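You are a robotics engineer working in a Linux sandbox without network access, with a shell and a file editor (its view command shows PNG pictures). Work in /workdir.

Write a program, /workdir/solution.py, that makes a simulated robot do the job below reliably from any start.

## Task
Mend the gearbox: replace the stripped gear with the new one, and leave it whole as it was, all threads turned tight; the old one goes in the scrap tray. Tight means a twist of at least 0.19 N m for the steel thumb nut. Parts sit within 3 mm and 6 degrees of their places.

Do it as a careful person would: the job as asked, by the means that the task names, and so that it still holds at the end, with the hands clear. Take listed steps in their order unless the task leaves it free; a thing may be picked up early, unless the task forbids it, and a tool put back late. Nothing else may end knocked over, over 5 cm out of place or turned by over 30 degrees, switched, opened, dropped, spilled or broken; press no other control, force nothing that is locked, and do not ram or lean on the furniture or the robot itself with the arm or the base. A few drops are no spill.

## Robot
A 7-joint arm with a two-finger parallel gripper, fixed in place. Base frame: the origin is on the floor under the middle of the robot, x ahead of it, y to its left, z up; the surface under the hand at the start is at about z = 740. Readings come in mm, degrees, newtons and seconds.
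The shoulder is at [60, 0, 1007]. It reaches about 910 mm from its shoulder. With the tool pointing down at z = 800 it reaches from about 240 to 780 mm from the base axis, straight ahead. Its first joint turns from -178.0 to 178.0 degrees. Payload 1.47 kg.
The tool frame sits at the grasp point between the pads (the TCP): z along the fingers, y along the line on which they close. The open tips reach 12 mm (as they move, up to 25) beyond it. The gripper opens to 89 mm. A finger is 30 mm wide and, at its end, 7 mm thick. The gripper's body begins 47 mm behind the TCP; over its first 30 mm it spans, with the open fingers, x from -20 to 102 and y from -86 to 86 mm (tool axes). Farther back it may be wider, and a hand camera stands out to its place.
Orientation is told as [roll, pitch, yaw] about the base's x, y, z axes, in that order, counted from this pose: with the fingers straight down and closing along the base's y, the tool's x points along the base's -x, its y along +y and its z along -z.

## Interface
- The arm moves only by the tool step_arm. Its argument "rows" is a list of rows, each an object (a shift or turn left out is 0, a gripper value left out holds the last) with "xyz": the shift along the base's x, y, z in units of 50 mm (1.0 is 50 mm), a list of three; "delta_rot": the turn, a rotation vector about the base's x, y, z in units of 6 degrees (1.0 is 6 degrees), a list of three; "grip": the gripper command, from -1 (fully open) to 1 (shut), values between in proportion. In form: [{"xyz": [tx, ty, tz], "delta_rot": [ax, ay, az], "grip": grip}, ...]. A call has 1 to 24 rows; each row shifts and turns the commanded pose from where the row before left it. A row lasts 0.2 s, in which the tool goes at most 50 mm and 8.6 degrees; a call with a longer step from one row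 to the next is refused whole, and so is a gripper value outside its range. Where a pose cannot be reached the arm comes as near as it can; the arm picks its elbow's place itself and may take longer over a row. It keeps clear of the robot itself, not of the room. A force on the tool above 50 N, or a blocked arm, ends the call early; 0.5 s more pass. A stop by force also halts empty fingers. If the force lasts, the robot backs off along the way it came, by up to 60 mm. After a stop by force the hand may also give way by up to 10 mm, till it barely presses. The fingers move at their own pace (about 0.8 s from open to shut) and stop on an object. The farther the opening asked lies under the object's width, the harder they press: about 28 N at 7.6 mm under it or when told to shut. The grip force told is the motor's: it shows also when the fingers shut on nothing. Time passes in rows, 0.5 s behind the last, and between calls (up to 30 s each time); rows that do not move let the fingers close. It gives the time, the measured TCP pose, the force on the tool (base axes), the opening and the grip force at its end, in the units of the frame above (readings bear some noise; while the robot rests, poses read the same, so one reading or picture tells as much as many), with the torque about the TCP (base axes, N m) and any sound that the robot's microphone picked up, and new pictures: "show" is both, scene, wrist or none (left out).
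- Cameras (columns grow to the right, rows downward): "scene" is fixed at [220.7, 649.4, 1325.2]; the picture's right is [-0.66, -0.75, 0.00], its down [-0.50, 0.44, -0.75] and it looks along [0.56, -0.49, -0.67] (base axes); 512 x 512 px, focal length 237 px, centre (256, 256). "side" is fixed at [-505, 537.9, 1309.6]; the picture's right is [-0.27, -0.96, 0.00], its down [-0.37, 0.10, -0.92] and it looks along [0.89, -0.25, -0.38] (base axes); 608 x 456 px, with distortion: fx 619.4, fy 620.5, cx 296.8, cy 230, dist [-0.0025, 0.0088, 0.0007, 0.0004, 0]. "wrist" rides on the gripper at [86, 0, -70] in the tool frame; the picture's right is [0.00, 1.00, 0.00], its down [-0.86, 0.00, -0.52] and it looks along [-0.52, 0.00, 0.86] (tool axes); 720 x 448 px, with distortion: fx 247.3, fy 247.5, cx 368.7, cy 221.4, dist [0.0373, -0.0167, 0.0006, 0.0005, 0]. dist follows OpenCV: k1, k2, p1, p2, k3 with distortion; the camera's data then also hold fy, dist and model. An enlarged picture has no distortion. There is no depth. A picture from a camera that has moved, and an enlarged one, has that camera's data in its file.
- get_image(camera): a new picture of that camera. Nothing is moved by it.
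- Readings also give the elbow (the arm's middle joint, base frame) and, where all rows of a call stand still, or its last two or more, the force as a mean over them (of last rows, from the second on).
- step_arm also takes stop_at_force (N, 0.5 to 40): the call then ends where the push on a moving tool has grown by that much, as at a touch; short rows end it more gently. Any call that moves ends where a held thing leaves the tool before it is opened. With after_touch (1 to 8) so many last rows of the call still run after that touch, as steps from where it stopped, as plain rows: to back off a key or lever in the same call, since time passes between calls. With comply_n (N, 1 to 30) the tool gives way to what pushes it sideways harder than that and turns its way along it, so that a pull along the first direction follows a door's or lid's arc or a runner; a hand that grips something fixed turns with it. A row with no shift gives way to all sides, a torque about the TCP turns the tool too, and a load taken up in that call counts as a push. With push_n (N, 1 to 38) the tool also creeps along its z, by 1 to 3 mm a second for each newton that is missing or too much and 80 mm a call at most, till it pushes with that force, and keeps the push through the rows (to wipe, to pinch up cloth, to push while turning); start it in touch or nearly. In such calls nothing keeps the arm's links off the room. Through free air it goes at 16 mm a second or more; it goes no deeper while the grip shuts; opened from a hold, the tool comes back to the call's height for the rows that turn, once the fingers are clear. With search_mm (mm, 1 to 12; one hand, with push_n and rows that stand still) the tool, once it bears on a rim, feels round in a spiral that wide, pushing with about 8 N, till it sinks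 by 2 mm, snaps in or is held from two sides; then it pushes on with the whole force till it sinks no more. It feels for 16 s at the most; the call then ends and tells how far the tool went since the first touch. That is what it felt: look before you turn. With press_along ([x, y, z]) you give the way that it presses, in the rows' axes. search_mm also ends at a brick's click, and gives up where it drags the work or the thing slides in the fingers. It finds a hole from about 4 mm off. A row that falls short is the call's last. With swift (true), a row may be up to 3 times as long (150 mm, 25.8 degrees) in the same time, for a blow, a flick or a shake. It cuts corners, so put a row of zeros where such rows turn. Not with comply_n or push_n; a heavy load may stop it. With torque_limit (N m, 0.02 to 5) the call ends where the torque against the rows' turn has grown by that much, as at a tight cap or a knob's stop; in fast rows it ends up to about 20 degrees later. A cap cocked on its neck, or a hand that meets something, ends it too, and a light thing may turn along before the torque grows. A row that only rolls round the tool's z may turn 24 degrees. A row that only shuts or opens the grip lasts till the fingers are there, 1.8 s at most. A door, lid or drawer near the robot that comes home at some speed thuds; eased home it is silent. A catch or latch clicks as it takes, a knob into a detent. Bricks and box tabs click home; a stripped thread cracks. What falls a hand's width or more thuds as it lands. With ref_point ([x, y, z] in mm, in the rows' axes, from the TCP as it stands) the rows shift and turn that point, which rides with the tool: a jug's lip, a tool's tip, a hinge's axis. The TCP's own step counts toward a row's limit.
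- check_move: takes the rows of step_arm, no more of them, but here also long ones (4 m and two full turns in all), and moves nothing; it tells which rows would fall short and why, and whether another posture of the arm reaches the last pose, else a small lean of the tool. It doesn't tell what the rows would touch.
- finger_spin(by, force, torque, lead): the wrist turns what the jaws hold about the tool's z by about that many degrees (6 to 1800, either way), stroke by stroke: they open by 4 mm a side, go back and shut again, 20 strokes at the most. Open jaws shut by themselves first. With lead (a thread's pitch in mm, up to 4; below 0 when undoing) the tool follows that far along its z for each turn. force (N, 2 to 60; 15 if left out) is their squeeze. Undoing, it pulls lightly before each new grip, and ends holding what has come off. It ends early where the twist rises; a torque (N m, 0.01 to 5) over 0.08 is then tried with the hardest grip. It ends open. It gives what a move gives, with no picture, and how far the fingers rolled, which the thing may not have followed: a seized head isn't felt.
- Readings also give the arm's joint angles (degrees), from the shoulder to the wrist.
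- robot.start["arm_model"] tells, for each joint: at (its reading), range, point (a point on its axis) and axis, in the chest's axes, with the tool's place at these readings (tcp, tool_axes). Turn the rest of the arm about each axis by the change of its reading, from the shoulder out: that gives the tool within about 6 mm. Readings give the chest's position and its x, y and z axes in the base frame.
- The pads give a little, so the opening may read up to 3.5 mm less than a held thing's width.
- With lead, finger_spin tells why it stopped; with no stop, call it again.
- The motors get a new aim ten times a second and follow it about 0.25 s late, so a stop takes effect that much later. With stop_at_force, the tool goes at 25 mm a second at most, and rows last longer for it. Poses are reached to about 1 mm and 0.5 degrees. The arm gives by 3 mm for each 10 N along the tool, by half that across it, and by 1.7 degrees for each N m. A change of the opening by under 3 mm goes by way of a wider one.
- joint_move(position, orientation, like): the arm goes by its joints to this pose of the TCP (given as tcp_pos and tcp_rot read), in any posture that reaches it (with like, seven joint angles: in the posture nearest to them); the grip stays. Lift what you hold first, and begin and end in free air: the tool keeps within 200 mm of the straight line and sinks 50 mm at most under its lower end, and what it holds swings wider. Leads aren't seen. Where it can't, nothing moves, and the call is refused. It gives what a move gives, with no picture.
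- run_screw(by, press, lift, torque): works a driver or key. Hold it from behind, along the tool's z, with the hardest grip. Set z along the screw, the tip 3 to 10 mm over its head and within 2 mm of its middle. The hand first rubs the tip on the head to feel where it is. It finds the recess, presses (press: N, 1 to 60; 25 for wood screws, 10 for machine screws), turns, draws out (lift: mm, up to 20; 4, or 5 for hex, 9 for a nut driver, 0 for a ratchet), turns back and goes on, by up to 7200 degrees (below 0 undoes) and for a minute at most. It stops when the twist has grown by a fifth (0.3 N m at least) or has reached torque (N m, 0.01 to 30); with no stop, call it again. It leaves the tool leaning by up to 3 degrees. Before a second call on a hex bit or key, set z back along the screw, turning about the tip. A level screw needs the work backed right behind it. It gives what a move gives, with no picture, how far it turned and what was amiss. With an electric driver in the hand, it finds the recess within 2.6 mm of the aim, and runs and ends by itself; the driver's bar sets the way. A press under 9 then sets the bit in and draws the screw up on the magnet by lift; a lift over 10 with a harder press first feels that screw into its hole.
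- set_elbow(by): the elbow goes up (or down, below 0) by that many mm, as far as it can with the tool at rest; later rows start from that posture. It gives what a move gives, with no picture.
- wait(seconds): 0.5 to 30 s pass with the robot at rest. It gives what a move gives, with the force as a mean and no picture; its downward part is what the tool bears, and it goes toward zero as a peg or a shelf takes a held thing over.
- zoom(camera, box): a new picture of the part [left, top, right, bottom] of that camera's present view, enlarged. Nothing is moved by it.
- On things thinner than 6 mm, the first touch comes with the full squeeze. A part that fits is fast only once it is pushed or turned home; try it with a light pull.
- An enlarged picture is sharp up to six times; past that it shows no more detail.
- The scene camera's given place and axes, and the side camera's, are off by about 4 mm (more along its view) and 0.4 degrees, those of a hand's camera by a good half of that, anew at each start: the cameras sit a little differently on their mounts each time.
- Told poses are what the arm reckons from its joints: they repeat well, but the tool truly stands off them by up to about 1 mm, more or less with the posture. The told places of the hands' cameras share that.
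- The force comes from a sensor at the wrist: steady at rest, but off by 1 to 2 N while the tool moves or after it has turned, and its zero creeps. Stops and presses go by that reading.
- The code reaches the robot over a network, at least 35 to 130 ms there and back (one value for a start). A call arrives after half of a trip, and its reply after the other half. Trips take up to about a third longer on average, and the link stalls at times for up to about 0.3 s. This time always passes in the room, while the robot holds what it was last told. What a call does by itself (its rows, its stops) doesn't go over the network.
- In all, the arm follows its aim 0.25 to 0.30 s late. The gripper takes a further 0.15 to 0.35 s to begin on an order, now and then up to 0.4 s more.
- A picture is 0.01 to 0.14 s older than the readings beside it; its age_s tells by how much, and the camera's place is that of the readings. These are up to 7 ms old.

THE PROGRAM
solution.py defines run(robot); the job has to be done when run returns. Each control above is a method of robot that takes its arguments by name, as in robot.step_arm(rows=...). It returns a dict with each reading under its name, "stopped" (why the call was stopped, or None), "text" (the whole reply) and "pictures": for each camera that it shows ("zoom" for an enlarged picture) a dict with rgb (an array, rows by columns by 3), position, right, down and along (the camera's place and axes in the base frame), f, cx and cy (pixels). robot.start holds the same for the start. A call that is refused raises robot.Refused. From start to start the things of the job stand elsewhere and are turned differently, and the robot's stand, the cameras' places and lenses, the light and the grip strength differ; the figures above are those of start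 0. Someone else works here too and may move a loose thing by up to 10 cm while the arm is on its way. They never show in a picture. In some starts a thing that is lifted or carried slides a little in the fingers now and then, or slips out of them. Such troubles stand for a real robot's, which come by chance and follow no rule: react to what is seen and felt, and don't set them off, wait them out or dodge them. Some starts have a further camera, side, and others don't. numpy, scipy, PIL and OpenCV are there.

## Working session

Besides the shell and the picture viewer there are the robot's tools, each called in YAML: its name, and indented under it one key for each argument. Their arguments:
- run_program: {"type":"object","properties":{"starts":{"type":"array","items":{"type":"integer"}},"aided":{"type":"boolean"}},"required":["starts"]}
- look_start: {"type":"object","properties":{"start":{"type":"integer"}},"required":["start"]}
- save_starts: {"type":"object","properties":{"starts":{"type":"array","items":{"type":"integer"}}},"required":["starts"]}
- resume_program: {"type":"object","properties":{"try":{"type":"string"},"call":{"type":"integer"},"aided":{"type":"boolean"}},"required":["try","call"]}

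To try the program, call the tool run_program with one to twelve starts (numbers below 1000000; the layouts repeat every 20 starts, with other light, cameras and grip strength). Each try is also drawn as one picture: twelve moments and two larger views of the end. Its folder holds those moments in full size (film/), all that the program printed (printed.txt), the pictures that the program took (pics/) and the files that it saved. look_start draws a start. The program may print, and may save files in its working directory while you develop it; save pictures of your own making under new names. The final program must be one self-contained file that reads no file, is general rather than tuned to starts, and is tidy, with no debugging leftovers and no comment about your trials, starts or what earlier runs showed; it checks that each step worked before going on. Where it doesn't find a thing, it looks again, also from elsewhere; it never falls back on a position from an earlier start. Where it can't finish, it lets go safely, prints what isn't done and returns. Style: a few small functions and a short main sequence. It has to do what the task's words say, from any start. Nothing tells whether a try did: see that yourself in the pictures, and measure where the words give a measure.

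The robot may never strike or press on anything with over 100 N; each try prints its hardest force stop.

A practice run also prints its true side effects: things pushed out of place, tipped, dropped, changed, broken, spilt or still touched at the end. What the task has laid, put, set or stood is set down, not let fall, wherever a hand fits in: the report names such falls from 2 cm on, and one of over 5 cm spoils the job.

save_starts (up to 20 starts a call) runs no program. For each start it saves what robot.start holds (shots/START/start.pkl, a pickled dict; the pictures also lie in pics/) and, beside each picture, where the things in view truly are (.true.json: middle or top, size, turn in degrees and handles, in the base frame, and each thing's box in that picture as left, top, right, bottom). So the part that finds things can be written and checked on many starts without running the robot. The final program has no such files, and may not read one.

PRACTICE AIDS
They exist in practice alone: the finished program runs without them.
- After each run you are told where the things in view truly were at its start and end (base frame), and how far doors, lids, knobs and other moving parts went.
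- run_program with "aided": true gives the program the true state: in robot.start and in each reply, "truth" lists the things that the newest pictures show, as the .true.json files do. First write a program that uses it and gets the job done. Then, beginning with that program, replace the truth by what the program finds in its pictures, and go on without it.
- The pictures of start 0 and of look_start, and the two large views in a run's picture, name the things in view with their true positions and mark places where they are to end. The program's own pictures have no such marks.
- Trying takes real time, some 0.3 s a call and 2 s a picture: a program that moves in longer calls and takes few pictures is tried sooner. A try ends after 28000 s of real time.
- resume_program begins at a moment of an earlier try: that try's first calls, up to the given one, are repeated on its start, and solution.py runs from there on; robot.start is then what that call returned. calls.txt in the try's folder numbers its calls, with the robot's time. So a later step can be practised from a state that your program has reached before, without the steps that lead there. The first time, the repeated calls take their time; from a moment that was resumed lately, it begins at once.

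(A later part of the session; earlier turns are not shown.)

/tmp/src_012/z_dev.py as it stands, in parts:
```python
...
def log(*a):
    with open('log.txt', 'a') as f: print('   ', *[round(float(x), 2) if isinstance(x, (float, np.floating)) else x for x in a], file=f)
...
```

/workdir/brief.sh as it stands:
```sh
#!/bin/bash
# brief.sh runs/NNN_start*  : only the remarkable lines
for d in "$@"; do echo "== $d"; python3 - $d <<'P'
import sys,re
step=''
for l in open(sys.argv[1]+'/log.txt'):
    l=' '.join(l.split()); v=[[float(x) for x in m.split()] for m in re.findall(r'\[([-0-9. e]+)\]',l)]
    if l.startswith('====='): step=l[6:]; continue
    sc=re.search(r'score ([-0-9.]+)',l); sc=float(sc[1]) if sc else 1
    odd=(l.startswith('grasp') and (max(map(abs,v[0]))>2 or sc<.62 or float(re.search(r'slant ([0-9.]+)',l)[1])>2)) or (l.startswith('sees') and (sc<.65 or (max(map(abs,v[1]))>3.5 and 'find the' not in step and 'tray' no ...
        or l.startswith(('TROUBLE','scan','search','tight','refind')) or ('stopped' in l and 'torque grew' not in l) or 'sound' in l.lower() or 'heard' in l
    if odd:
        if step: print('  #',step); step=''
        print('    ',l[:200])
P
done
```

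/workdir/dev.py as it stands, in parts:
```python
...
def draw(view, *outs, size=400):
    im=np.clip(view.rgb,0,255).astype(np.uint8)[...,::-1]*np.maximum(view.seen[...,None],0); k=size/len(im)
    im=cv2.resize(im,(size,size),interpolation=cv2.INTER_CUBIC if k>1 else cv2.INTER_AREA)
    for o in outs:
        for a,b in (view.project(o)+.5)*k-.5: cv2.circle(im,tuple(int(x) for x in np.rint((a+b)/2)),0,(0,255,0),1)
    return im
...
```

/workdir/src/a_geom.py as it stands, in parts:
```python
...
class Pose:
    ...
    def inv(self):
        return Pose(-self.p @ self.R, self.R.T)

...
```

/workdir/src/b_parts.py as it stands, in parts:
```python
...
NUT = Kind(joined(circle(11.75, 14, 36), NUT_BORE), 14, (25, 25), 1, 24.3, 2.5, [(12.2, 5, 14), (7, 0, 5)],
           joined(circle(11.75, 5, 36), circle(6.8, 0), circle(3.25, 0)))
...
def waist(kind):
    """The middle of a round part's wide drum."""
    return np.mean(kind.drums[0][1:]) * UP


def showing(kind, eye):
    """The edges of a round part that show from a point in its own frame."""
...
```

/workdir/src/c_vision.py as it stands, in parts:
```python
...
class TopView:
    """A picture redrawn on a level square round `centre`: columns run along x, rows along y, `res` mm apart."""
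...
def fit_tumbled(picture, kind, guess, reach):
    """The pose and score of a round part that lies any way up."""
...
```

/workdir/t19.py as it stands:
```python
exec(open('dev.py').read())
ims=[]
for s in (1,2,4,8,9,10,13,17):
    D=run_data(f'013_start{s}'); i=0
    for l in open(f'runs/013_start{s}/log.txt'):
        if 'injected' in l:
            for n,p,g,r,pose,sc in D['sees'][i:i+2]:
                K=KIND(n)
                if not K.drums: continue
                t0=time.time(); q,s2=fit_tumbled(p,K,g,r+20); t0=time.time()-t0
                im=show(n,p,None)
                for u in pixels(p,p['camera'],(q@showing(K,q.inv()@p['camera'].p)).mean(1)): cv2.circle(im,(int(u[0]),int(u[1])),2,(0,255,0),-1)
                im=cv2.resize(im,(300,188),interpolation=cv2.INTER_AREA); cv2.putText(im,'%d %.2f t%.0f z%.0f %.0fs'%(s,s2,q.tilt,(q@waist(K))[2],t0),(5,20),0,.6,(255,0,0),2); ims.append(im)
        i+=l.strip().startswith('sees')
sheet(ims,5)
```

```bash
cd /workdir && ./brief.sh runs/014_start2[0-4] runs/014_start27 runs/014_start29; ./brief.sh runs/014_start26 | cut -c1-170
```

```text
== runs/014_start20
  # tighten the first nut after call 160
     tight 0.29 [0.29, 0.29, 0.22, 0.2, 0.23, 0.16, 0.12, 0.1, 0.05, 0.04, -0.01, 0.07, 0.16, 0.26, 0.29, 0.19, 0.22, 0.18, 0.14, 0.15]
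  # tighten the second nut after call 218
     tight 0.31 [0.28, 0.27, 0.31, 0.32, 0.22, 0.23, 0.17, 0.08, 0.17, 0.08, 0.08, 0.06, 0.02, 0.06, 0.16, 0.3, 0.23, 0.24, 0.25, 0.18]
== runs/014_start21
  # take off the cover after call 80
     grasp cover [-0.35 -0.59 -3.15] slant 0.24 score 0.87
  # lay the stripped gear in the scrap tray after call 94
     sees scrap tray [455.03 425.5 746.04] [-10.98 -7.8 -4.26] tilt 9.14 score 0.8
     sees stripped gear [454.64 425.15 750.83] [-0.63 -0.29 -2.57] tilt 7.6 score 0.88
  # tighten the first nut after call 160
     tight 0.27 [0.31, 0.24, 0.22, 0.11, 0.15, 0.11, 0.17, 0.1, 0.07, 0.07, 0.02, 0.14, 0.22, 0.27, 0.27, 0.29, 0.24, 0.21, 0.2, 0.17]
     sees thumb nut [278.03 380.46 809.12] [ 4.39 0.78 -0.18] tilt 0.37 score 0.96
  # tighten the second nut after call 218
     tight 0.1 [0.04, 0.03, 0.06, 0.1, 0.1, 0.07, 0.16]
     tight 0.23 [0.18, 0.27, 0.23, 0.22, 0.19, 0.13, 0.16, 0.11, 0.11, 0.05, 0.02, 0.05, 0.14, 0.21, 0.26, 0.2, 0.16, 0.21, 0.16, 0.11]
== runs/014_start22
  # tighten the first nut after call 174
     tight 0.26 [0.15, 0.25, 0.27, 0.22, 0.17, 0.19, 0.2, 0.15, 0.12, 0.1, 0.07, 0.04, 0.11, 0.2, 0.26, 0.27, 0.24, 0.23, 0.2, 0.14]
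  # tighten the second nut after call 232
     tight 0.14 [0.0, 0.03, 0.08, 0.13, 0.1, 0.16, 0.14]
     tight 0.28 [0.36, 0.28, 0.24, 0.21, 0.18, 0.13, 0.14, 0.11, 0.09, 0.03, 0.05, 0.17, 0.28, 0.27, 0.24, 0.21, 0.14, 0.18, 0.16, 0.1]
== runs/014_start23
  # tighten the first nut after call 160
     tight 0.16 [0.17, 0.12, 0.16, 0.16, 0.12, 0.1, 0.07]
     tight 0.11 [0.11, 0.1, 0.11, 0.1, 0.04, 0.01, -0.02]
     tight 0.23 [0.17, 0.17, 0.07, 0.11, 0.07, 0.05, 0.0, -0.04, 0.04, 0.14, 0.25, 0.23, 0.23, 0.17, 0.17, 0.11, 0.12, 0.08, 0.03, 0.04]
  # start the second nut after call 224
     TROUBLE the thumb nut has not caught its thread
     grasp thumb nut [3.19 0.05 0.5 ] slant 3.01 score 0.94
  # tighten the second nut after call 264
     tight 0.26 [0.07, 0.14, 0.17, 0.18, 0.26, 0.22, 0.16, 0.17, 0.08, 0.14, 0.07, 0.05, 0.04, 0.01, 0.03, 0.14, 0.26, 0.26, 0.19, 0.17]
== runs/014_start24
  # find the new gear after call 20
     sees new gear [621.16 273.44 745.19] [-2.94 1.1 -5.11] tilt 17.56 score 0.94
  # lay the stripped gear in the scrap tray after call 94
     sees scrap tray [484.52 361.26 750.62] [ -5. -14.2 0.32] tilt 2.66 score 0.85
  # fit the new gear after call 112
     sees new gear [620.94 273.56 744.96] [-0.22 0.12 -0.23] tilt 17.62 score 0.93
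     grasp new gear [ 0.07 -0.13 -0.67] slant 0.16 score 0.61
  # tighten the first nut after call 174
     tight 0.39 [0.27, 0.29, 0.32, 0.39, 0.45]
  # tighten the second nut after call 217
     tight 0.43 [0.16, 0.17, 0.13, 0.13, 0.19, 0.22, 0.28, 0.28, 0.32, 0.34, 0.34, 0.43, 0.43]
== runs/014_start27
  # find the new gear after call 20
     sees new gear [549.63 254.92 749.58] [-7.02 2.91 -0.62] tilt 29.96 score 0.9
  # fit the new gear after call 112
     sees new gear [549.57 255.47 749.2 ] [-0.06 0.55 -0.38] tilt 29.07 score 0.87
  # fit the cover after call 142
     155 t313 392.1 299.6 836.3 | 0.4 -0.2 132.9 F -0.6 0.1 0.4 Mz 0.0 w 14.1 28 q7 100 push_n=6 search=3 the tool went since the first touch: [0.6, -1.3, 0.0] stopped in row 3: it sank and bears again, or
     search [ 0.62 -1.14 0.1 ]
  # tighten the first nut after call 175
     tight 0.35 [0.31, 0.3, 0.35, 0.42, 0.32, 0.31, 0.27, 0.1, 0.18, 0.14, 0.1, 0.09, 0.0, 0.14, 0.29, 0.4, 0.35, 0.28, 0.29, 0.23]
  # tighten the second nut after call 233
     tight 0.35 [0.22, 0.3, 0.35, 0.4, 0.3, 0.25, 0.27, 0.25, 0.17, 0.18, 0.16, 0.1, 0.07, 0.06, 0.19, 0.33, 0.28, 0.17, 0.29, 0.24]
== runs/014_start29
  # tighten the first nut after call 160
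     tight 0.25 [0.18, 0.17, 0.16, 0.17, 0.08, 0.08, 0.07, 0.03, 0.01, -0.02, 0.12, 0.16, 0.22, 0.3, 0.25, 0.18, 0.16, 0.14, 0.09, 0.12]
  # tighten the second nut after call 218
     tight 0.09 [0.11, 0.09, 0.01, -0.02, -0.02, 0.08, 0.15]
     tight 0.27 [0.24, 0.19, 0.18, 0.12, 0.14, 0.11, 0.09, 0.07, 0.04, 0.02, 0.04, 0.18, 0.27, 0.31, 0.23, 0.17, 0.19, 0.16, 0.13, 0.08]
== runs/014_start26
  # take off the cover after call 80
     grasp cover [ 0.19 -0. -6.48] slant 0.17 score 0.91
  # fit the new gear after call 112
     139 t285 468.9 367.9 822.0 | 0.5 -0.7 -104.1 F 0.0 -0.6 0.4 Mz 0.0 w 13.2 20 q7 -24 push_n=6 search=3 the tool went since the first touch: [-1.8, 0.1, -17.0] stopped
     search [-1.06 0.07 0.21]
  # fit the cover after call 143
     grasp cover [ 0.17 0.07 -2.98] slant 0.18 score 0.86
  # tighten the first nut after call 175
     tight 0.16 [0.17, 0.16, 0.11, 0.09, 0.02, 0.04, 0.04]
     tight 0.15 [0.17, 0.15, 0.13, 0.1, 0.03, 0.08, 0.03]
     tight 0.18 [0.17, 0.18, 0.12, 0.11, 0.1, 0.09, 0.04, 0.02, -0.02, 0.03, 0.13, 0.25, 0.18, 0.17, 0.15, 0.12, 0.08, 0.08, 0.07, 0.01]
     tight 0.16 [0.16, 0.16, 0.13, 0.14, 0.09, 0.07, 0.04]
     tight 0.16 [0.16, 0.16, 0.12, 0.08, 0.07, 0.08, 0.03]
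     tight 0.14 [0.16, 0.13, 0.14, 0.1, 0.07, 0.04, 0.02]
     tight 0.16 [0.16, 0.16, 0.14, 0.1, 0.09, 0.05, 0.05]
     tight 0.14 [0.14, 0.16, 0.13, 0.12, 0.09, 0.06, 0.04]
     tight 0.14 [0.17, 0.14, 0.11, 0.11, 0.06, 0.04, 0.0]
     tight 0.08 [0.09, 0.08, 0.06, 0.02, 0.0, 0.01, 0.12]
     TROUBLE the thumb nut does not get tight
     tight 0.15 [0.15, 0.16, 0.13, 0.08, 0.05, 0.01, 0.01]
     tight 0.09 [0.13, 0.09, 0.06, 0.04, 0.02, -0.02, 0.04]
     tight 0.16 [0.21, 0.16, 0.13, 0.1, 0.1, 0.06, 0.05]
     tight 0.15 [0.15, 0.16, 0.11, 0.05, 0.05, 0.05, 0.04]
     tight 0.13 [0.17, 0.12, 0.13, 0.11, 0.1, 0.06, 0.05]
     tight 0.23 [0.15, 0.19, 0.19, 0.13, 0.11, 0.07, 0.07, 0.03, -0.01, 0.04, 0.12, 0.24, 0.23, 0.2, 0.17, 0.16, 0.14, 0.1, 0.07, 0.06]
  # tighten the second nut after call 414
     tight 0.14 [0.15, 0.14, 0.14, 0.13, 0.1, 0.06, 0.05]
     tight 0.08 [0.14, 0.08, 0.08, 0.05, 0.03, 0.0, 0.03]
     tight 0.14 [0.15, 0.14, 0.14, 0.12, 0.08, 0.05, -0.06]
     tight 0.12 [0.12, 0.12, 0.05, 0.07, 0.03, 0.0, -0.05]
     tight 0.13 [0.13, 0.13, 0.12, 0.1, 0.06, 0.05, 0.03]
     tight 0.09 [0.15, 0.07, 0.09, 0.07, 0.06, 0.02, -0.01]
     tight 0.15 [0.23, 0.14, 0.15, 0.14, 0.11, 0.1, 0.07]
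     tight 0.14 [0.17, 0.14, 0.06, 0.11, 0.1, 0.05, 0.05]
     tight 0.2 [0.22, 0.18, 0.15, 0.12, 0.12, 0.1, 0.06, 0.04, -0.01, 0.0, 0.06, 0.16, 0.23, 0.2, 0.18, 0.14, 0.11, 0.09, 0.08, 0.04]
     TROUBLE the thumb nut does not get tight
     tight 0.21 [0.17, 0.17, 0.09, 0.12, 0.09, 0.08, 0.05, 0.01, -0.02, 0.1, 0.21, 0.23, 0.2, 0.17, 0.15, 0.13, 0.09, 0.07, 0.05, 0.03]
     tight 0.19 [0.19, 0.18, 0.15, 0.09, 0.09, 0.03, 0.03, -0.04, -0.04, 0.07, 0.19, 0.23, 0.15, 0.16, 0.18, 0.13, 0.11, 0.07, 0.07, 0.04]
     tight 0.2 [0.19, 0.17, 0.15, 0.12, 0.09, 0.07, 0.03, 0.01, -0.05, 0.06, 0.24, 0.2, 0.19, 0.16, 0.15, 0.11, 0.09, 0.04, 0.02, 0.01]
     tight 0.22 [0.19, 0.17, 0.12, 0.13, 0.1, 0.06, 0.02, 0.0, -0.03, 0.12, 0.22, 0.24, 0.14, 0.14, 0.12, 0.1, 0.08, 0.01, 0.04, 0.0]
```

```bash
cd /workdir && for d in runs/009_* runs/010_* runs/012_* runs/013_* runs/014_*; do python3 - $d <<'P'
import sys,re,numpy as np
t=open(sys.argv[1]+'/log.txt').read()
f=[int(m[1]) for m in re.findall(r' w ([0-9.]+) (\d+) q7',t) if 20<float(m[0])<27]
mz=[float(m[0]) for m in re.findall(r'Mz ([-0-9.]+) w ([0-9.]+) 0 q7',t) if float(m[1])>30]
pk=[sorted(map(float,m.split(',')))[-2:] for m in re.findall(r'tight [0-9.]+ \[(.*?)\]',t)]
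print(sys.argv[1][5:],'F',np.percentile(f,80),'free Mz %.3f +- %.3f'%(np.median(mz),np.std(mz)),'peak',max(pk) if pk else '')
P
done; grep -n -B3 -A12 'tighten the first' runs/014_start26/log.txt | cut -c1-200 | head -40; sed -n '/tighten the first/,$p' runs/014_start26/log.txt | sed -n 18,50p | cut -c1-220
```

```text
009_start0 F 28.0 free Mz 0.000 +- 0.007 peak 
009_start1 F 28.0 free Mz 0.000 +- 0.006 peak 
009_start2 F 28.0 free Mz 0.010 +- 0.022 peak 
009_start3 F 26.0 free Mz -0.010 +- 0.009 peak 
009_start4 F 28.0 free Mz 0.000 +- 0.005 peak 
009_start9 F 28.0 free Mz 0.000 +- 0.005 peak 
010_start0 F 28.0 free Mz 0.000 +- 0.011 peak 
010_start3 F 26.0 free Mz 0.000 +- 0.010 peak 
010_start6 F 28.0 free Mz 0.000 +- 0.007 peak 
010_start7 F 27.0 free Mz 0.000 +- 0.036 peak 
012_start10 F 28.0 free Mz 0.000 +- 0.024 peak [0.4, 0.41]
012_start11 F 28.0 free Mz 0.000 +- 0.010 peak [0.35, 0.41]
012_start12 F 28.0 free Mz 0.000 +- 0.008 peak [0.32, 0.43]
012_start13 F 24.0 free Mz 0.000 +- 0.007 peak [0.27, 0.31]
012_start14 F 28.0 free Mz 0.000 +- 0.009 peak [0.36, 0.37]
012_start15 F 21.0 free Mz 0.000 +- 0.011 peak [0.28, 0.33]
012_start16 F 28.0 free Mz -0.005 +- 0.036 peak [0.28, 0.32]
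012_start17 F 28.0 free Mz 0.000 +- 0.035 peak [0.32, 0.34]
012_start18 F 26.0 free Mz 0.000 +- 0.008 peak [0.36, 0.37]
012_start19 F 28.0 free Mz 0.000 +- 0.017 peak [0.28, 0.33]
012_start5 F 25.0 free Mz 0.000 +- 0.008 peak [0.28, 0.32]
012_start8 F 27.0 free Mz 0.000 +- 0.012 peak [0.33, 0.33]
013_start1 F 28.0 free Mz 0.000 +- 0.009 peak 
013_start10 F 28.0 free Mz 0.040 +- 0.024 peak 
013_start13 F 24.0 free Mz 0.000 +- 0.017 peak 
013_start17 F 28.0 free Mz -0.010 +- 0.045 peak 
013_start2 F 28.0 free Mz 0.000 +- 0.021 peak 
013_start4 F 28.0 free Mz 0.000 +- 0.007 peak 
013_start8 F 27.0 free Mz -0.020 +- 0.010 peak 
013_start9 F 28.0 free Mz 0.000 +- 0.007 peak 
014_start20 F 26.0 free Mz -0.005 +- 0.014 peak [0.31, 0.32]
014_start21 F 23.0 free Mz 0.000 +- 0.007 peak [0.29, 0.31]
014_start22 F 22.0 free Mz 0.000 +- 0.009 peak [0.28, 0.36]
014_start23 F 23.0 free Mz 0.000 +- 0.009 peak [0.26, 0.26]
014_start24 F 28.0 free Mz 0.010 +- 0.035 peak [0.43, 0.43]
014_start26 F 20.0 free Mz 0.000 +- 0.005 peak [0.23, 0.24]
014_start27 F 28.0 free Mz 0.000 +- 0.010 peak [0.4, 0.42]
014_start29 F 21.0 free Mz 0.000 +- 0.011 peak [0.27, 0.31]
207-174 t344 480.0 423.6 841.7 | 0.3 0.1 82.2 F -1.6 2.4 0.6 Mz -0.02 w 23.5 20 q7 137 stop_a=7 TOUCH
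208-175 t345 480.9 422.8 841.5 | 0.3 0.1 82.7 F -0.2 -0.1 -0.3 Mz -0.01 w 34.8 0 q7 137
209-    off [ 0.9 -0.8 -0.2] [ 0.  -0.   0.5]
210:    ===== tighten the first nut after call 175
211-176 t346 481.6 422.6 870.5 | 0.3 0.1 82.7 F -0.3 0.0 -0.4 Mz 0.0 w 34.8 0 q7 137
212-    off [ 0.7 -0.9  0.7] [-0.06  0.31  0.52]
213-    nut [-1.16  0.62  0.  ]
214-178 t348 481.4 422.8 864.7 | 0.3 0.1 82.7 F -0.2 0.2 -0.3 Mz -0.01 w 34.8 0 q7 137
215-    off [ 1.6 -1.3  0.4] [-0.06  0.31  0.4 ]
216-179 t350 480.8 422.3 842.6 | 0.3 0.1 82.7 F 0.1 0.0 0.1 Mz 0.0 w 34.8 0 q7 137 stop_a=5
217-    off [ 1.  -1.8  0.3] [-0.06  0.31  0.4 ]
218-180 t354 480.3 423.9 842.7 | -0.1 0.1 8.8 F -1.7 0.3 0.0 Mz 0.03 w 24.0 15 q7 -127
219-181 t357 480.1 424.0 841.6 | 0.1 -0.1 82.4 F -2.4 1.9 0.5 Mz 0.01 w 24.0 15 q7 138 torque=0.17
220-182 t362 481.1 423.9 841.8 | 0.2 0.0 8.6 F 1.9 2.8 -0.1 Mz 0.02 w 24.0 16 q7 -127
221-    off [ 1.3 -0.2  0.3] [0.2  0.03 0.3 ]
222-183 t365 480.3 424.5 840.9 | 0.2 -0.1 82.4 F 0.4 3.3 0.4 Mz 0.01 w 24.0 15 q7 137 torque=0.17
187 t382 480.6 424.2 839.4 | 0.2 -0.1 82.5 F 1.2 4.3 0.1 Mz 0.01 w 24.0 17 q7 137 torque=0.17
188 t386 480.2 423.5 839.1 | 0.1 0.3 8.9 F -1.0 1.8 0.1 Mz 0.01 w 24.0 15 q7 -128
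189 t390 480.3 423.7 838.3 | 0.2 0.0 82.4 F -2.4 1.4 -0.1 Mz 0.02 w 24.0 16 q7 137 torque=0.17
190 t395 480.6 423.6 838.1 | -0.1 0.2 8.4 F -1.0 1.3 -0.1 Mz 0.03 w 24.0 16 q7 -126
191 t398 480.4 423.9 837.4 | 0.0 -0.2 82.4 F -1.9 2.1 -0.1 Mz 0.02 w 24.0 16 q7 137 torque=0.17
192 t402 480.4 423.7 837.6 | -0.1 0.1 8.8 F -2.2 1.3 0.0 Mz 0.03 w 24.0 15 q7 -127
193 t405 481.6 423.8 836.9 | -0.3 -0.1 -162.0 F 2.2 3.9 0.0 Mz 0.03 w 24.5 16 q7 30 torque=0.17 stopped in row 9: the torque grew by the amount asked; the commanded pose is now the measured one
194 t407 479.3 423.1 837.0 | 0.0 -0.3 -161.4 F 3.5 -0.4 0.0 Mz 0.03 w 24.0 21 q7 30
195 t408 479.0 423.1 836.8 | 0.0 -0.2 -164.3 F 4.0 -1.1 0.4 Mz 0.17 w 24.5 20 q7 32
    off [-0.8 -1.  -0.3] [-0.05  0.19  0.55]
196 t409 478.7 423.1 836.7 | 0.1 -0.2 -167.2 F 2.3 -0.5 -0.1 Mz 0.16 w 24.8 20 q7 35
    off [-1.1 -1.  -0.4] [-0.14  0.17  0.65]
197 t410 479.4 423.5 836.7 | 0.2 -0.3 -170.2 F 0.6 -1.6 1.1 Mz 0.11 w 24.8 20 q7 38
198 t411 479.1 423.6 836.6 | 0.2 -0.2 -173.1 F 3.3 -1.1 0.0 Mz 0.09 w 24.8 20 q7 41
199 t412 478.4 423.6 836.6 | 0.2 -0.3 -176.4 F 1.2 0.0 -0.4 Mz 0.02 w 24.8 20 q7 44
    off [-1.4 -0.5 -0.5] [-0.22  0.29  0.45]
200 t413 478.2 423.6 836.7 | -0.1 -0.2 -179.4 F -0.9 -0.4 -2.3 Mz 0.04 w 24.8 19 q7 46
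    off [-1.6 -0.5 -0.4] [0.1  0.2  0.45]
201 t414 478.7 423.7 836.7 | -0.1 -0.4 177.4 F 0.0 2.3 -3.3 Mz 0.04 w 24.8 20 q7 49
    off [-1.1 -0.4 -0.4] [0.12 0.39 0.25]
    tight 0.16 [0.17, 0.16, 0.11, 0.09, 0.02, 0.04, 0.04]
202 t420 478.8 423.4 838.3 | -0.3 -0.3 8.7 F -0.4 -1.7 2.5 Mz 0.0 w 24.8 19 q7 -126
    off [-1.  -0.7  1.2] [-0.25 -0.34  0.4 ]
203 t422 480.5 422.6 836.3 | 0.0 -0.2 -90.5 F 0.5 -0.4 0.3 Mz 0.01 w 24.0 18 q7 -36 torque=0.17 stopped in row 6: the torque grew by the amount asked; the commanded pose is now the measured one
204 t425 480.1 425.0 837.8 | 0.1 -0.1 -90.4 F 2.1 0.8 0.3 Mz 0.04 w 24.5 20 q7 -36
205 t426 480.2 425.1 837.6 | 0.0 0.1 -93.0 F 2.9 -1.0 0.5 Mz 0.17 w 24.5 20 q7 -33
206 t427 480.2 425.5 837.4 | 0.1 0.1 -96.2 F 3.6 -0.2 0.1 Mz 0.15 w 24.8 20 q7 -30
    off [0.4 1.4 0.3] [ 0.09 -0.11  0.15]
207 t427 480.3 425.0 837.1 | 0.2 0.2 -99.2 F 3.5 1.6 0.2 Mz 0.13 w 24.8 20 q7 -27
208 t428 480.3 424.6 836.9 | 0.3 0.4 -102.2 F 3.9 1.0 -0.2 Mz 0.1 w 24.8 20 q7 -25
209 t429 480.5 424.6 836.7 | 0.0 0.1 -105.3 F 3.7 -0.3 0.2 Mz 0.03 w 24.8 20 q7 -22
210 t430 480.6 425.0 836.7 | 0.2 0.1 -108.1 F 4.2 0.5 0.3 Mz 0.08 w 24.8 20 q7 -19
    off [ 0.8  0.9 -0.4] [ 0.03 -0.22  0.25]
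```

```bash
cd /workdir && sed -n '/start the second/,/tighten the second/p' runs/014_start23/log.txt | cut -c1-200 | head -36
```

```text
    ===== start the second nut after call 224
225 t432 440.8 268.5 871.0 | 0.0 0.0 146.7 F 0.8 -0.1 0.3 Mz -0.02 w 60.5 0 q7 72
    stud [-0.2  0.2  0. ] 0.99
227 t434 564.2 211.8 870.8 | 0.2 -0.1 129.6 F 0.7 -0.1 0.2 Mz -0.02 w 60.5 0 q7 78
    sees thumb nut [564.42 211.65 749.5 ] [ 0.07  0.05 -0.3 ] tilt 0.65 score 0.85
229 t436 563.5 212.1 799.5 | 0.1 0.1 129.7 F 0.6 0.1 0.3 Mz 0.0 w 35.6 0 q7 81
230 t438 564.0 212.5 777.4 | 0.1 0.1 129.7 F 0.0 -0.1 0.0 Mz -0.02 w 35.6 0 q7 82 stop_a=5
231 t439 564.0 212.3 777.3 | 0.1 0.1 129.7 F 0.1 -0.1 0.1 Mz -0.02 w 24.4 23 q7 82
232 t441 563.7 212.2 797.3 | 0.1 0.1 129.7 F 0.1 0.0 -0.5 Mz -0.02 w 24.4 23 q7 81 stop_a=10
233 t446 461.5 201.8 861.6 | 0.1 0.4 -10.6 F -0.8 0.3 -0.5 Mz 0.01 w 24.4 23 q7 -139
    grasp thumb nut [-0.25  0.29  0.24] slant 0.14 score 0.92
      -> [ -0.68   0.31 -27.5 ] 0.0
235 t447 461.0 202.3 847.5 | 0.1 0.4 -10.5 F -0.6 0.5 -0.7 Mz 0.03 w 24.4 23 q7 -138
236 t449 461.2 202.1 842.8 | 0.1 0.4 -10.5 F -0.2 -0.1 0.5 Mz -0.01 w 23.9 24 q7 -137 stop_a=4 TOUCH
    lower [-0.31  0.53  0.5 ]
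237 t455 460.7 202.8 842.9 | 0.1 0.2 167.0 F 1.4 0.1 4.3 Mz -0.02 w 23.9 23 q7 43
    off [0.4 0.2 1.8] [-0.03 -0.1   0.07]
238 t458 461.7 202.2 842.8 | 0.0 -0.1 63.6 F -0.9 -1.2 5.4 Mz 0.0 w 23.9 23 q7 145
    off [ 0.2 -0.3  2. ] [ 0.13 -0.18 -0.05]
239 t461 461.6 202.1 854.5 | 0.0 -0.1 63.8 F 0.0 0.1 -0.2 Mz -0.01 w 23.9 23 q7 144 stop_a=7
    TROUBLE the thumb nut has not caught its thread
    place [555.43 246.92 749.8 ] 51.88
240 t463 556.3 247.4 813.3 | 0.0 -0.1 63.8 F 0.3 0.2 0.1 Mz 0.0 w 23.9 23 q7 149
    grasp thumb nut [3.19 0.05 0.5 ] slant 3.01 score 0.94
      -> [  2.51   0.36 -26.99] 0.01
242 t465 555.5 246.0 812.4 | 0.3 3.1 63.7 F 0.4 0.0 -0.5 Mz 0.0 w 23.9 23 q7 150
243 t467 555.1 246.1 782.3 | 0.3 3.1 63.8 F -0.2 0.0 -0.4 Mz 0.02 w 23.9 23 q7 151 stop_a=4
244 t469 555.3 246.1 776.5 | 0.3 3.1 63.8 F 0.0 -0.2 0.5 Mz 0.0 w 23.9 23 q7 151 stop_a=4 TOUCH
    lower [-0.04  0.29 -0.39]
245 t470 555.2 246.1 776.5 | 0.3 3.1 63.8 F 0.0 0.1 0.4 Mz 0.0 w 34.0 0 q7 151
246 t472 555.1 246.1 796.6 | 0.3 3.1 63.8 F 0.0 0.1 0.1 Mz -0.01 w 34.0 0 q7 150
247 t473 554.8 246.3 871.1 | 0.0 -0.2 63.7 F 0.1 0.1 -0.2 Mz -0.01 w 60.0 0 q7 147
    sees thumb nut [555.85 247.54 749.67] [0.54 0.28 0.26] tilt 0.49 score 0.89
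249 t475 441.2 267.2 871.3 | -0.2 -0.3 66.5 F 0.1 -0.1 0.1 Mz -0.02 w 60.0 0 q7 150
    stud [-0.18  0.1   0.  ] 0.99
251 t477 555.9 247.0 870.4 | 0.1 -0.1 64.1 F 0.0 0.2 0.0 Mz -0.01 w 60.0 0 q7 146
```

```bash
cd /workdir && sed -n '/start the second/,$p' runs/014_start24/log.txt | grep -v '^ *off' | awk '{ if ($0 ~ /Mz/) {s=""; for(i=1;i<=NF;i++) if($i=="F"){for(j=i;j<=i+10;j++) s=s" "$j}; print $1,$2,$5,s,$21} else print }' | cut -c1-120; grep -E ' 0 q7' runs/014_start24/log.txt | awk '{for(i=1;i<=NF;i++){if($i=="Mz")m=$(i+1); if($i=="q7")q=$(i+1)}; printf "%s/%s/%s ", $2,q,m}'
```

```text
    ===== start the second nut after call 201
202 t432 872.0  F 0.5 0.4 0.1 Mz 0.06 w 60.0 0 q7 -76 
    stud [ 0.24 -0.15  0.  ] 0.99
204 t434 871.5  F 0.2 0.8 -0.2 Mz 0.04 w 60.0 0 q7 -72 
    sees thumb nut [316.37 293.32 751.25] [0.12 0.18 0.95] tilt 0.75 score 0.8
206 t436 799.7  F 0.3 0.6 0.1 Mz 0.05 w 34.8 0 q7 -68 
207 t438 778.3  F -0.7 0.2 -0.1 Mz 0.0 w 34.8 0 q7 -66 stop_a=5
208 t439 778.3  F -0.4 0.3 -0.1 Mz 0.0 w 24.8 28 q7 -66 
209 t441 798.5  F 0.7 -0.5 -0.3 Mz 0.0 w 24.8 28 q7 -68 stop_a=10
210 t445 862.6  F 0.2 -0.7 0.3 Mz -0.05 w 24.8 28 q7 -145 
    grasp thumb nut [-0.08  0.36  0.08] slant 0.08 score 0.88
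      -> [  0.11  -0.11 -28.  ] -0.24
212 t447 848.8  F -0.2 -0.4 -0.3 Mz -0.05 w 24.8 28 q7 -144 
213 t449 842.9  F 0.3 0.3 0.0 Mz 0.02 w 24.8 28 q7 -144 stop_a=4
    lower [-0.01 -0.01 -0.4 ]
214 t454 841.9  F -3.6 -0.8 3.5 Mz 0.12 w 24.8 28 q7 37 
215 t457 841.6  F -2.5 1.3 2.9 Mz 0.09 w 24.4 28 q7 141 
216 t459 841.7  F -3.6 -0.9 -1.4 Mz 0.0 w 24.4 28 q7 141 stop_a=7
217 t461 842.1  F 0.0 0.2 0.0 Mz 0.0 w 35.2 0 q7 141 
    ===== tighten the second nut after call 217
218 t462 869.9  F 0.4 0.2 -0.5 Mz 0.0 w 35.2 0 q7 140 
    nut [-1.28 -1.01  0.  ]
220 t464 864.2  F 0.1 0.1 -0.1 Mz 0.0 w 35.2 0 q7 140 
221 t466 842.4  F 0.0 -0.2 -0.1 Mz 0.0 w 35.2 0 q7 142 stop_a=5
222 t470 842.2  F 1.4 -1.8 0.0 Mz -0.05 w 24.8 22 q7 -144 
223 t475 840.8  F -2.2 0.7 0.7 Mz 0.08 w 24.8 21 q7 141 torque=0.17
224 t480 841.3  F -0.2 -0.7 -0.2 Mz 0.01 w 24.8 22 q7 -144 
225 t485 840.1  F -0.5 1.2 0.2 Mz 0.08 w 24.8 21 q7 142 torque=0.17
226 t490 840.5  F 0.1 -0.5 0.3 Mz 0.0 w 24.8 21 q7 -143 
227 t494 839.4  F -2.5 -0.8 0.6 Mz 0.08 w 24.8 22 q7 143 torque=0.17
228 t499 839.5  F 0.0 -0.5 -0.1 Mz -0.01 w 24.8 22 q7 -143 
229 t504 838.7  F -1.5 2.6 0.2 Mz 0.07 w 24.8 22 q7 142 torque=0.17
230 t509 838.9  F -0.4 -0.3 -0.1 Mz 0.0 w 24.8 21 q7 -143 
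231 t513 837.7  F -1.4 2.6 0.0 Mz 0.07 w 24.8 22 q7 142 torque=0.17
232 t518 838.1  F -0.1 0.1 0.5 Mz -0.01 w 24.8 22 q7 -144 
233 t522 837.0  F -1.6 1.4 -0.1 Mz 0.05 w 24.8 22 q7 142 torque=0.17
234 t527 837.0  F 0.2 -0.6 0.1 Mz 0.0 w 24.8 22 q7 -144 
235 t530 836.3  F 1.9 0.7 -0.3 Mz 0.08 w 24.4 22 q7 14 torque=0.17
236 t533 836.5  F -0.2 1.3 -0.2 Mz 0.11 w 24.4 28 q7 14 
237 t534 836.5  F 0.6 0.8 -0.2 Mz 0.16 w 24.4 28 q7 16 
238 t535 836.4  F -0.1 0.7 -0.4 Mz 0.17 w 24.4 28 q7 19 
239 t536 836.4  F -0.2 0.7 -0.3 Mz 0.13 w 24.0 27 q7 22 
240 t537 836.4  F -0.2 1.0 -0.4 Mz 0.13 w 24.0 28 q7 25 
241 t538 836.4  F -0.3 3.1 -2.8 Mz 0.19 w 24.0 28 q7 28 
242 t539 836.4  F 0.2 2.9 -2.9 Mz 0.22 w 24.0 28 q7 31 
243 t540 836.6  F -0.2 2.9 -2.8 Mz 0.28 w 24.0 28 q7 34 
244 t541 836.6  F -0.2 2.8 -3.0 Mz 0.28 w 24.0 28 q7 37 
245 t542 836.6  F -0.3 2.6 -2.6 Mz 0.32 w 23.6 27 q7 40 
246 t542 836.6  F 0.2 3.0 -3.0 Mz 0.34 w 23.6 28 q7 43 
247 t543 836.6  F -0.3 2.6 -3.4 Mz 0.34 w 23.6 28 q7 46 
248 t544 836.6  F -0.3 2.9 -3.0 Mz 0.43 w 24.0 27 q7 48 
249 t545 836.6  F -0.9 2.2 -1.2 Mz 0.43 w 24.0 28 q7 51 
    tight 0.43 [0.16, 0.17, 0.13, 0.13, 0.19, 0.22, 0.28, 0.28, 0.32, 0.34, 0.34, 0.43, 0.43]
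250 t547 836.9  F 0.6 0.2 -0.4 Mz 0.11 w 36.0 0 q7 52 
251 t548 871.8  F 0.1 0.2 -0.3 Mz 0.1 w 60.0 0 q7 51 
    sees thumb nut [380.03 229.54 809.23] [ 0.39 -0.11 -0.07] tilt 0.45 score 0.94
253 t550 871.7  F -0.1 0.4 -0.3 Mz 0.1 w 70.0 0 q7 51 
254 t552 891.2  F 0.4 0.0 -0.1 Mz -0.01 w 70.0 0 q7 50 stop_a=8
255 t553 991.2  F 0.1 0.3 -0.4 Mz 0.0 w 70.0 0 q7 49 
t2/-135/0.01 t4/-135/0.01 t6/-45/0.08 t7/44/0.09 t9/132/0.05 t12/134/0.06 t14/44/0.09 t16/-46/0.07 t18/-136/0.0 t27/-136/0.0 t33/144/0.03 t34/144/0.03 t36/145/0.01 t44/144/0.0 t52/144/0.01 t59/144/0.01 t67/144/0.01 t75/145/0.02 t82/144/0.01 t91/144/0.04 t106/-128/0.0 t108/-129/0.0 t109/-133/0.0 t114/136/0.05 t116/137/0.04 t118/140/0.02 t126/141/0.01 t133/141/0.0 t141/141/0.01 t149/140/0.01 t156/140/0.01 t164/140/0.0 t173/141/0.06 t189/-121/0.0 t190/-125/-0.01 t191/-135/0.0 t196/64/0.09 t197/65/0.1 t199/66/0.0 t211/74/-0.01 t212/73/0.0 t213/70/-0.01 t217/-32/-0.01 t220/-109/-0.07 t221/-107/-0.06 t223/-105/-0.01 t241/162/0.01 t242/161/0.0 t244/158/0.0 t246/160/-0.01 t248/159/-0.01 t250/160/-0.01 t264/155/0.01 t265/153/0.0 t267/146/0.01 t271/-32/0.03 t274/-28/0.02 t276/-21/0.02 t278/-19/0.0 t292/77/0.01 t293/75/0.02 t295/73/0.01 t298/-32/0.01 t302/70/0.01 t303/73/0.01 t305/74/0.01 t318/66/0.0 t319/65/-0.01 t320/64/-0.01 t322/64/-0.01 t324/75/-0.01 t326/77/-0.01 t328/78/0.0 t351/142/0.0 t352/142/-0.01 t354/142/-0.01 t356/142/0.01 t428/37/0.09 t429/36/0.09 t432/-76/0.06 t434/-72/0.04 t436/-68/0.05 t438/-66/0.0 t461/141/0.0 t462/140/0.0 t464/140/0.0 t466/142/0.0 t547/52/0.11 t548/51/0.1 t550/51/0.1 t552/50/-0.01 t553/49/0.0 
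```

```bash
cd /workdir && grep -l -i 'slipped' runs/0{09,10,11,12,14}*/printed.txt; for f in $(grep -l -i 'left the tool\|slipped' runs/0{09,10,11,12,14}*/log.txt); do echo $f; grep -i -B5 -A9 'left the tool\|slipped' $f | cut -c1-260 | head -24; done
```

```text
runs/009_start0/printed.txt
runs/012_start8/printed.txt
runs/009_start0/log.txt
    sees thumb nut [678.1  206.3  750.98] [ 0.01 -0.37  0.18] tilt 0.39 score 0.91
177 t331 677.6 205.8 800.8 | 0.2 0.0 126.6 F 0.0 -0.1 0.0 Mz 0.0 w 34.7 0 q7 70
178 t333 678.2 206.4 778.5 | 0.1 0.0 126.6 F 0.1 0.0 0.3 Mz 0.0 w 34.7 0 q7 70 stop_a=5
179 t334 678.0 206.4 778.3 | 0.2 0.0 126.6 F -0.4 0.0 0.2 Mz 0.0 w 24.6 28 q7 70
180 t336 677.6 206.2 798.7 | 0.2 0.0 126.6 F 0.0 0.0 -0.4 Mz -0.01 w 24.6 28 q7 70 stop_a=10
181 t338 632.3 238.0 879.0 | -0.2 0.0 131.1 F 1.2 2.0 0.6 Mz 0.0 w 0.0 22 q7 70 stopped in row 7: the held thing left the tool; the commanded pose is now the measured one
    TROUBLE a move was cut short
    place [674.99 198.88 750.8 ] 53.26
182 t340 675.7 196.7 812.6 | 0.2 0.1 130.6 F 0.3 0.1 0.0 Mz 0.0 w 0.0 23 q7 65
    off [ 0.7 -2.3  0.3] [-0.08 -0.07 -0.43]
    TROUBLE the thumb nut slipped out of the fingers
runs/012_start8/log.txt
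69 t171 354.9 444.7 842.6 | 0.2 -0.1 19.4 F -0.1 -0.3 -0.3 Mz 0.01 w 23.6 27 q7 -127 stop_a=4 TOUCH
70 t175 355.0 444.8 843.4 | -0.1 -0.1 93.2 F 2.6 -0.5 4.9 Mz -0.02 w 32.8 0 q7 142
71 t179 354.9 444.5 844.0 | 0.0 -0.1 19.5 F 0.0 -0.4 3.1 Mz 0.01 w 23.9 27 q7 -127
72 t182 355.0 444.4 856.1 | 0.1 -0.1 19.2 F -0.1 -0.1 -0.5 Mz 0.0 w 23.9 27 q7 -128 stop_a=4
    place [265.43 457.36 750.7 ] 52.29
73 t184 264.2 456.9 818.7 | -0.3 0.4 19.2 F -0.2 0.1 -0.3 Mz -0.01 w 0.0 21 q7 -116 stopped in row 7: the held thing left the tool; the commanded pose is now the measured one
    TROUBLE a move was cut short
    ===== take off the cover after call 73
74 t188 412.6 406.6 872.3 | 0.0 -0.2 146.5 F 2.8 -0.2 6.1 Mz -0.03 w 59.9 0 q7 85
    sees cover [411.71 406.27 803.07] [-0.72 -0.1  -2.63] tilt 1.59 score 0.74
76 t190 412.8 406.0 858.9 | 0.0 -0.2 146.0 F 3.0 -0.3 6.2 Mz -0.02 w 25.2 0 q7 85
77 t192 412.4 405.5 836.5 | 0.1 -0.2 146.1 F -0.1 0.0 0.0 Mz 0.0 w 25.2 0 q7 86 stop_a=5
78 t194 412.4 405.6 836.7 | 0.1 -0.2 146.1 F -0.1 0.0 0.3 Mz 0.01 w 14.0 27 q7 85
79 t196 412.3 405.7 856.7 | 0.0 -0.2 146.0 F 0.0 0.1 -0.4 Mz 0.0 w 14.0 27 q7 85 stop_a=10
    place [238.43 556.36 750.7 ] 46.71
```

```bash
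cd /workdir && for d in runs/013_*; do echo == $d; grep -A6 'injected' $d/log.txt | grep -E 'injected|sees' | cut -c1-130; done; python3 - <<'E'
import re
s=open('t19.py').read().replace("if not K.drums: continue","if K is not NUT: continue")
s=s.replace("t0=time.time(); q,s2=fit_tumbled(p,K,g,r+20); t0=time.time()-t0","t0=time.time(); q,s2=fit_tumbled(p,K,g,r+20); t0=time.time()-t0; v=TopView(p,q@waist(K),22,.1); im=draw(v,q@showing(K,q.inv()@v.eye),size=300); cv2.putText(im,'%d %.2f t%.0f z%.0f'%(s,s2,q.tilt,(q@waist(K))[2]),(5,20),0,.6,(255,0,0),2); ims.append(im); continue")
open('t21.py','w').write(s)
E
python3 t21.py
```

```text
== runs/013_start1
    TROUBLE injected drop thumb nut [-148.47  -55.71   66.1 ]
    sees thumb nut [212.35 412.06 751.15] [ 24.09 -12.32   0.65] tilt 0.26 score 0.05
== runs/013_start10
    TROUBLE injected drop thumb nut [155.41   3.17   8.9 ]
    sees thumb nut [323.89 340.4  750.04] [  1.83 -25.3   -0.46] tilt 0.8 score 0.06
== runs/013_start13
    TROUBLE injected drop thumb nut [-155.58   21.33    8.9 ]
    sees thumb nut [372.82 505.02 750.25] [-24.78  10.64   0.55] tilt 0.34 score 0.04
    TROUBLE injected drop stripped gear [-62.36 192.82 110.4 ]
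    sees stripped gear [584.94 476.5  762.45] [ -9.64 -10.06  12.75] tilt 36.74 score 0.76
    TROUBLE injected drop new gear [101.18  86.41  65.5 ]
    sees new gear [594.41 297.1  748.46] [26.19  5.75 -1.24] tilt 7.83 score 0.09
    TROUBLE injected drop thumb nut [-157.06  -86.38   65.4 ]
    sees thumb nut [325.11 434.04 750.04] [ 24.37 -12.99   0.34] tilt 1.61 score 0.32
== runs/013_start17
    TROUBLE injected drop thumb nut [-45.1  -87.58   8.8 ]
    sees thumb nut [281.63 347.32 750.26] [ 25.26 -11.66  -0.04] tilt 0.64 score 0.12
    TROUBLE injected drop thumb nut [ 6.38 95.2   8.4 ]
    sees thumb nut [446.57 335.93 750.06] [ 2.02  2.79 -0.24] tilt 0.43 score 0.91
    sees cover [348.89 325.96 802.81] [-0.54 -0.44 -2.49] tilt 1.41 score 0.75
    TROUBLE injected drop cover [43.93 50.54 65.8 ]
    sees cover [374.47 290.85 721.63] [-30.62   1.24 -28.67] tilt 56.86 score 0.53
    TROUBLE injected drop stripped gear [-104.54  -75.91   91.3 ]
    sees stripped gear [254.8  424.59 750.76] [-5.12  4.61  0.46] tilt 2.0 score 0.1
== runs/013_start2
    TROUBLE injected drop stripped gear [171.77   7.65 111.1 ]
    sees stripped gear [439.58 320.9  749.77] [ 16.87 -20.36  -0.43] tilt 15.17 score 0.12
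== runs/013_start4
    TROUBLE injected drop thumb nut [127.04 -31.65  65.8 ]
    sees thumb nut [357.73 268.08 750.53] [  3.22 -24.37   0.13] tilt 1.2 score 0.25
== runs/013_start8
    TROUBLE injected drop thumb nut [-141.62  -25.82   65.9 ]
    sees thumb nut [549.87 326.61 749.89] [  5.37 -22.7   -0.91] tilt 5.65 score 0.31
== runs/013_start9
    TROUBLE injected drop thumb nut [154.65  14.76   9.5 ]
    sees thumb nut [336.43  94.62 751.93] [ -0.26 -24.67   2.03] tilt 2.29 score 0.37
```

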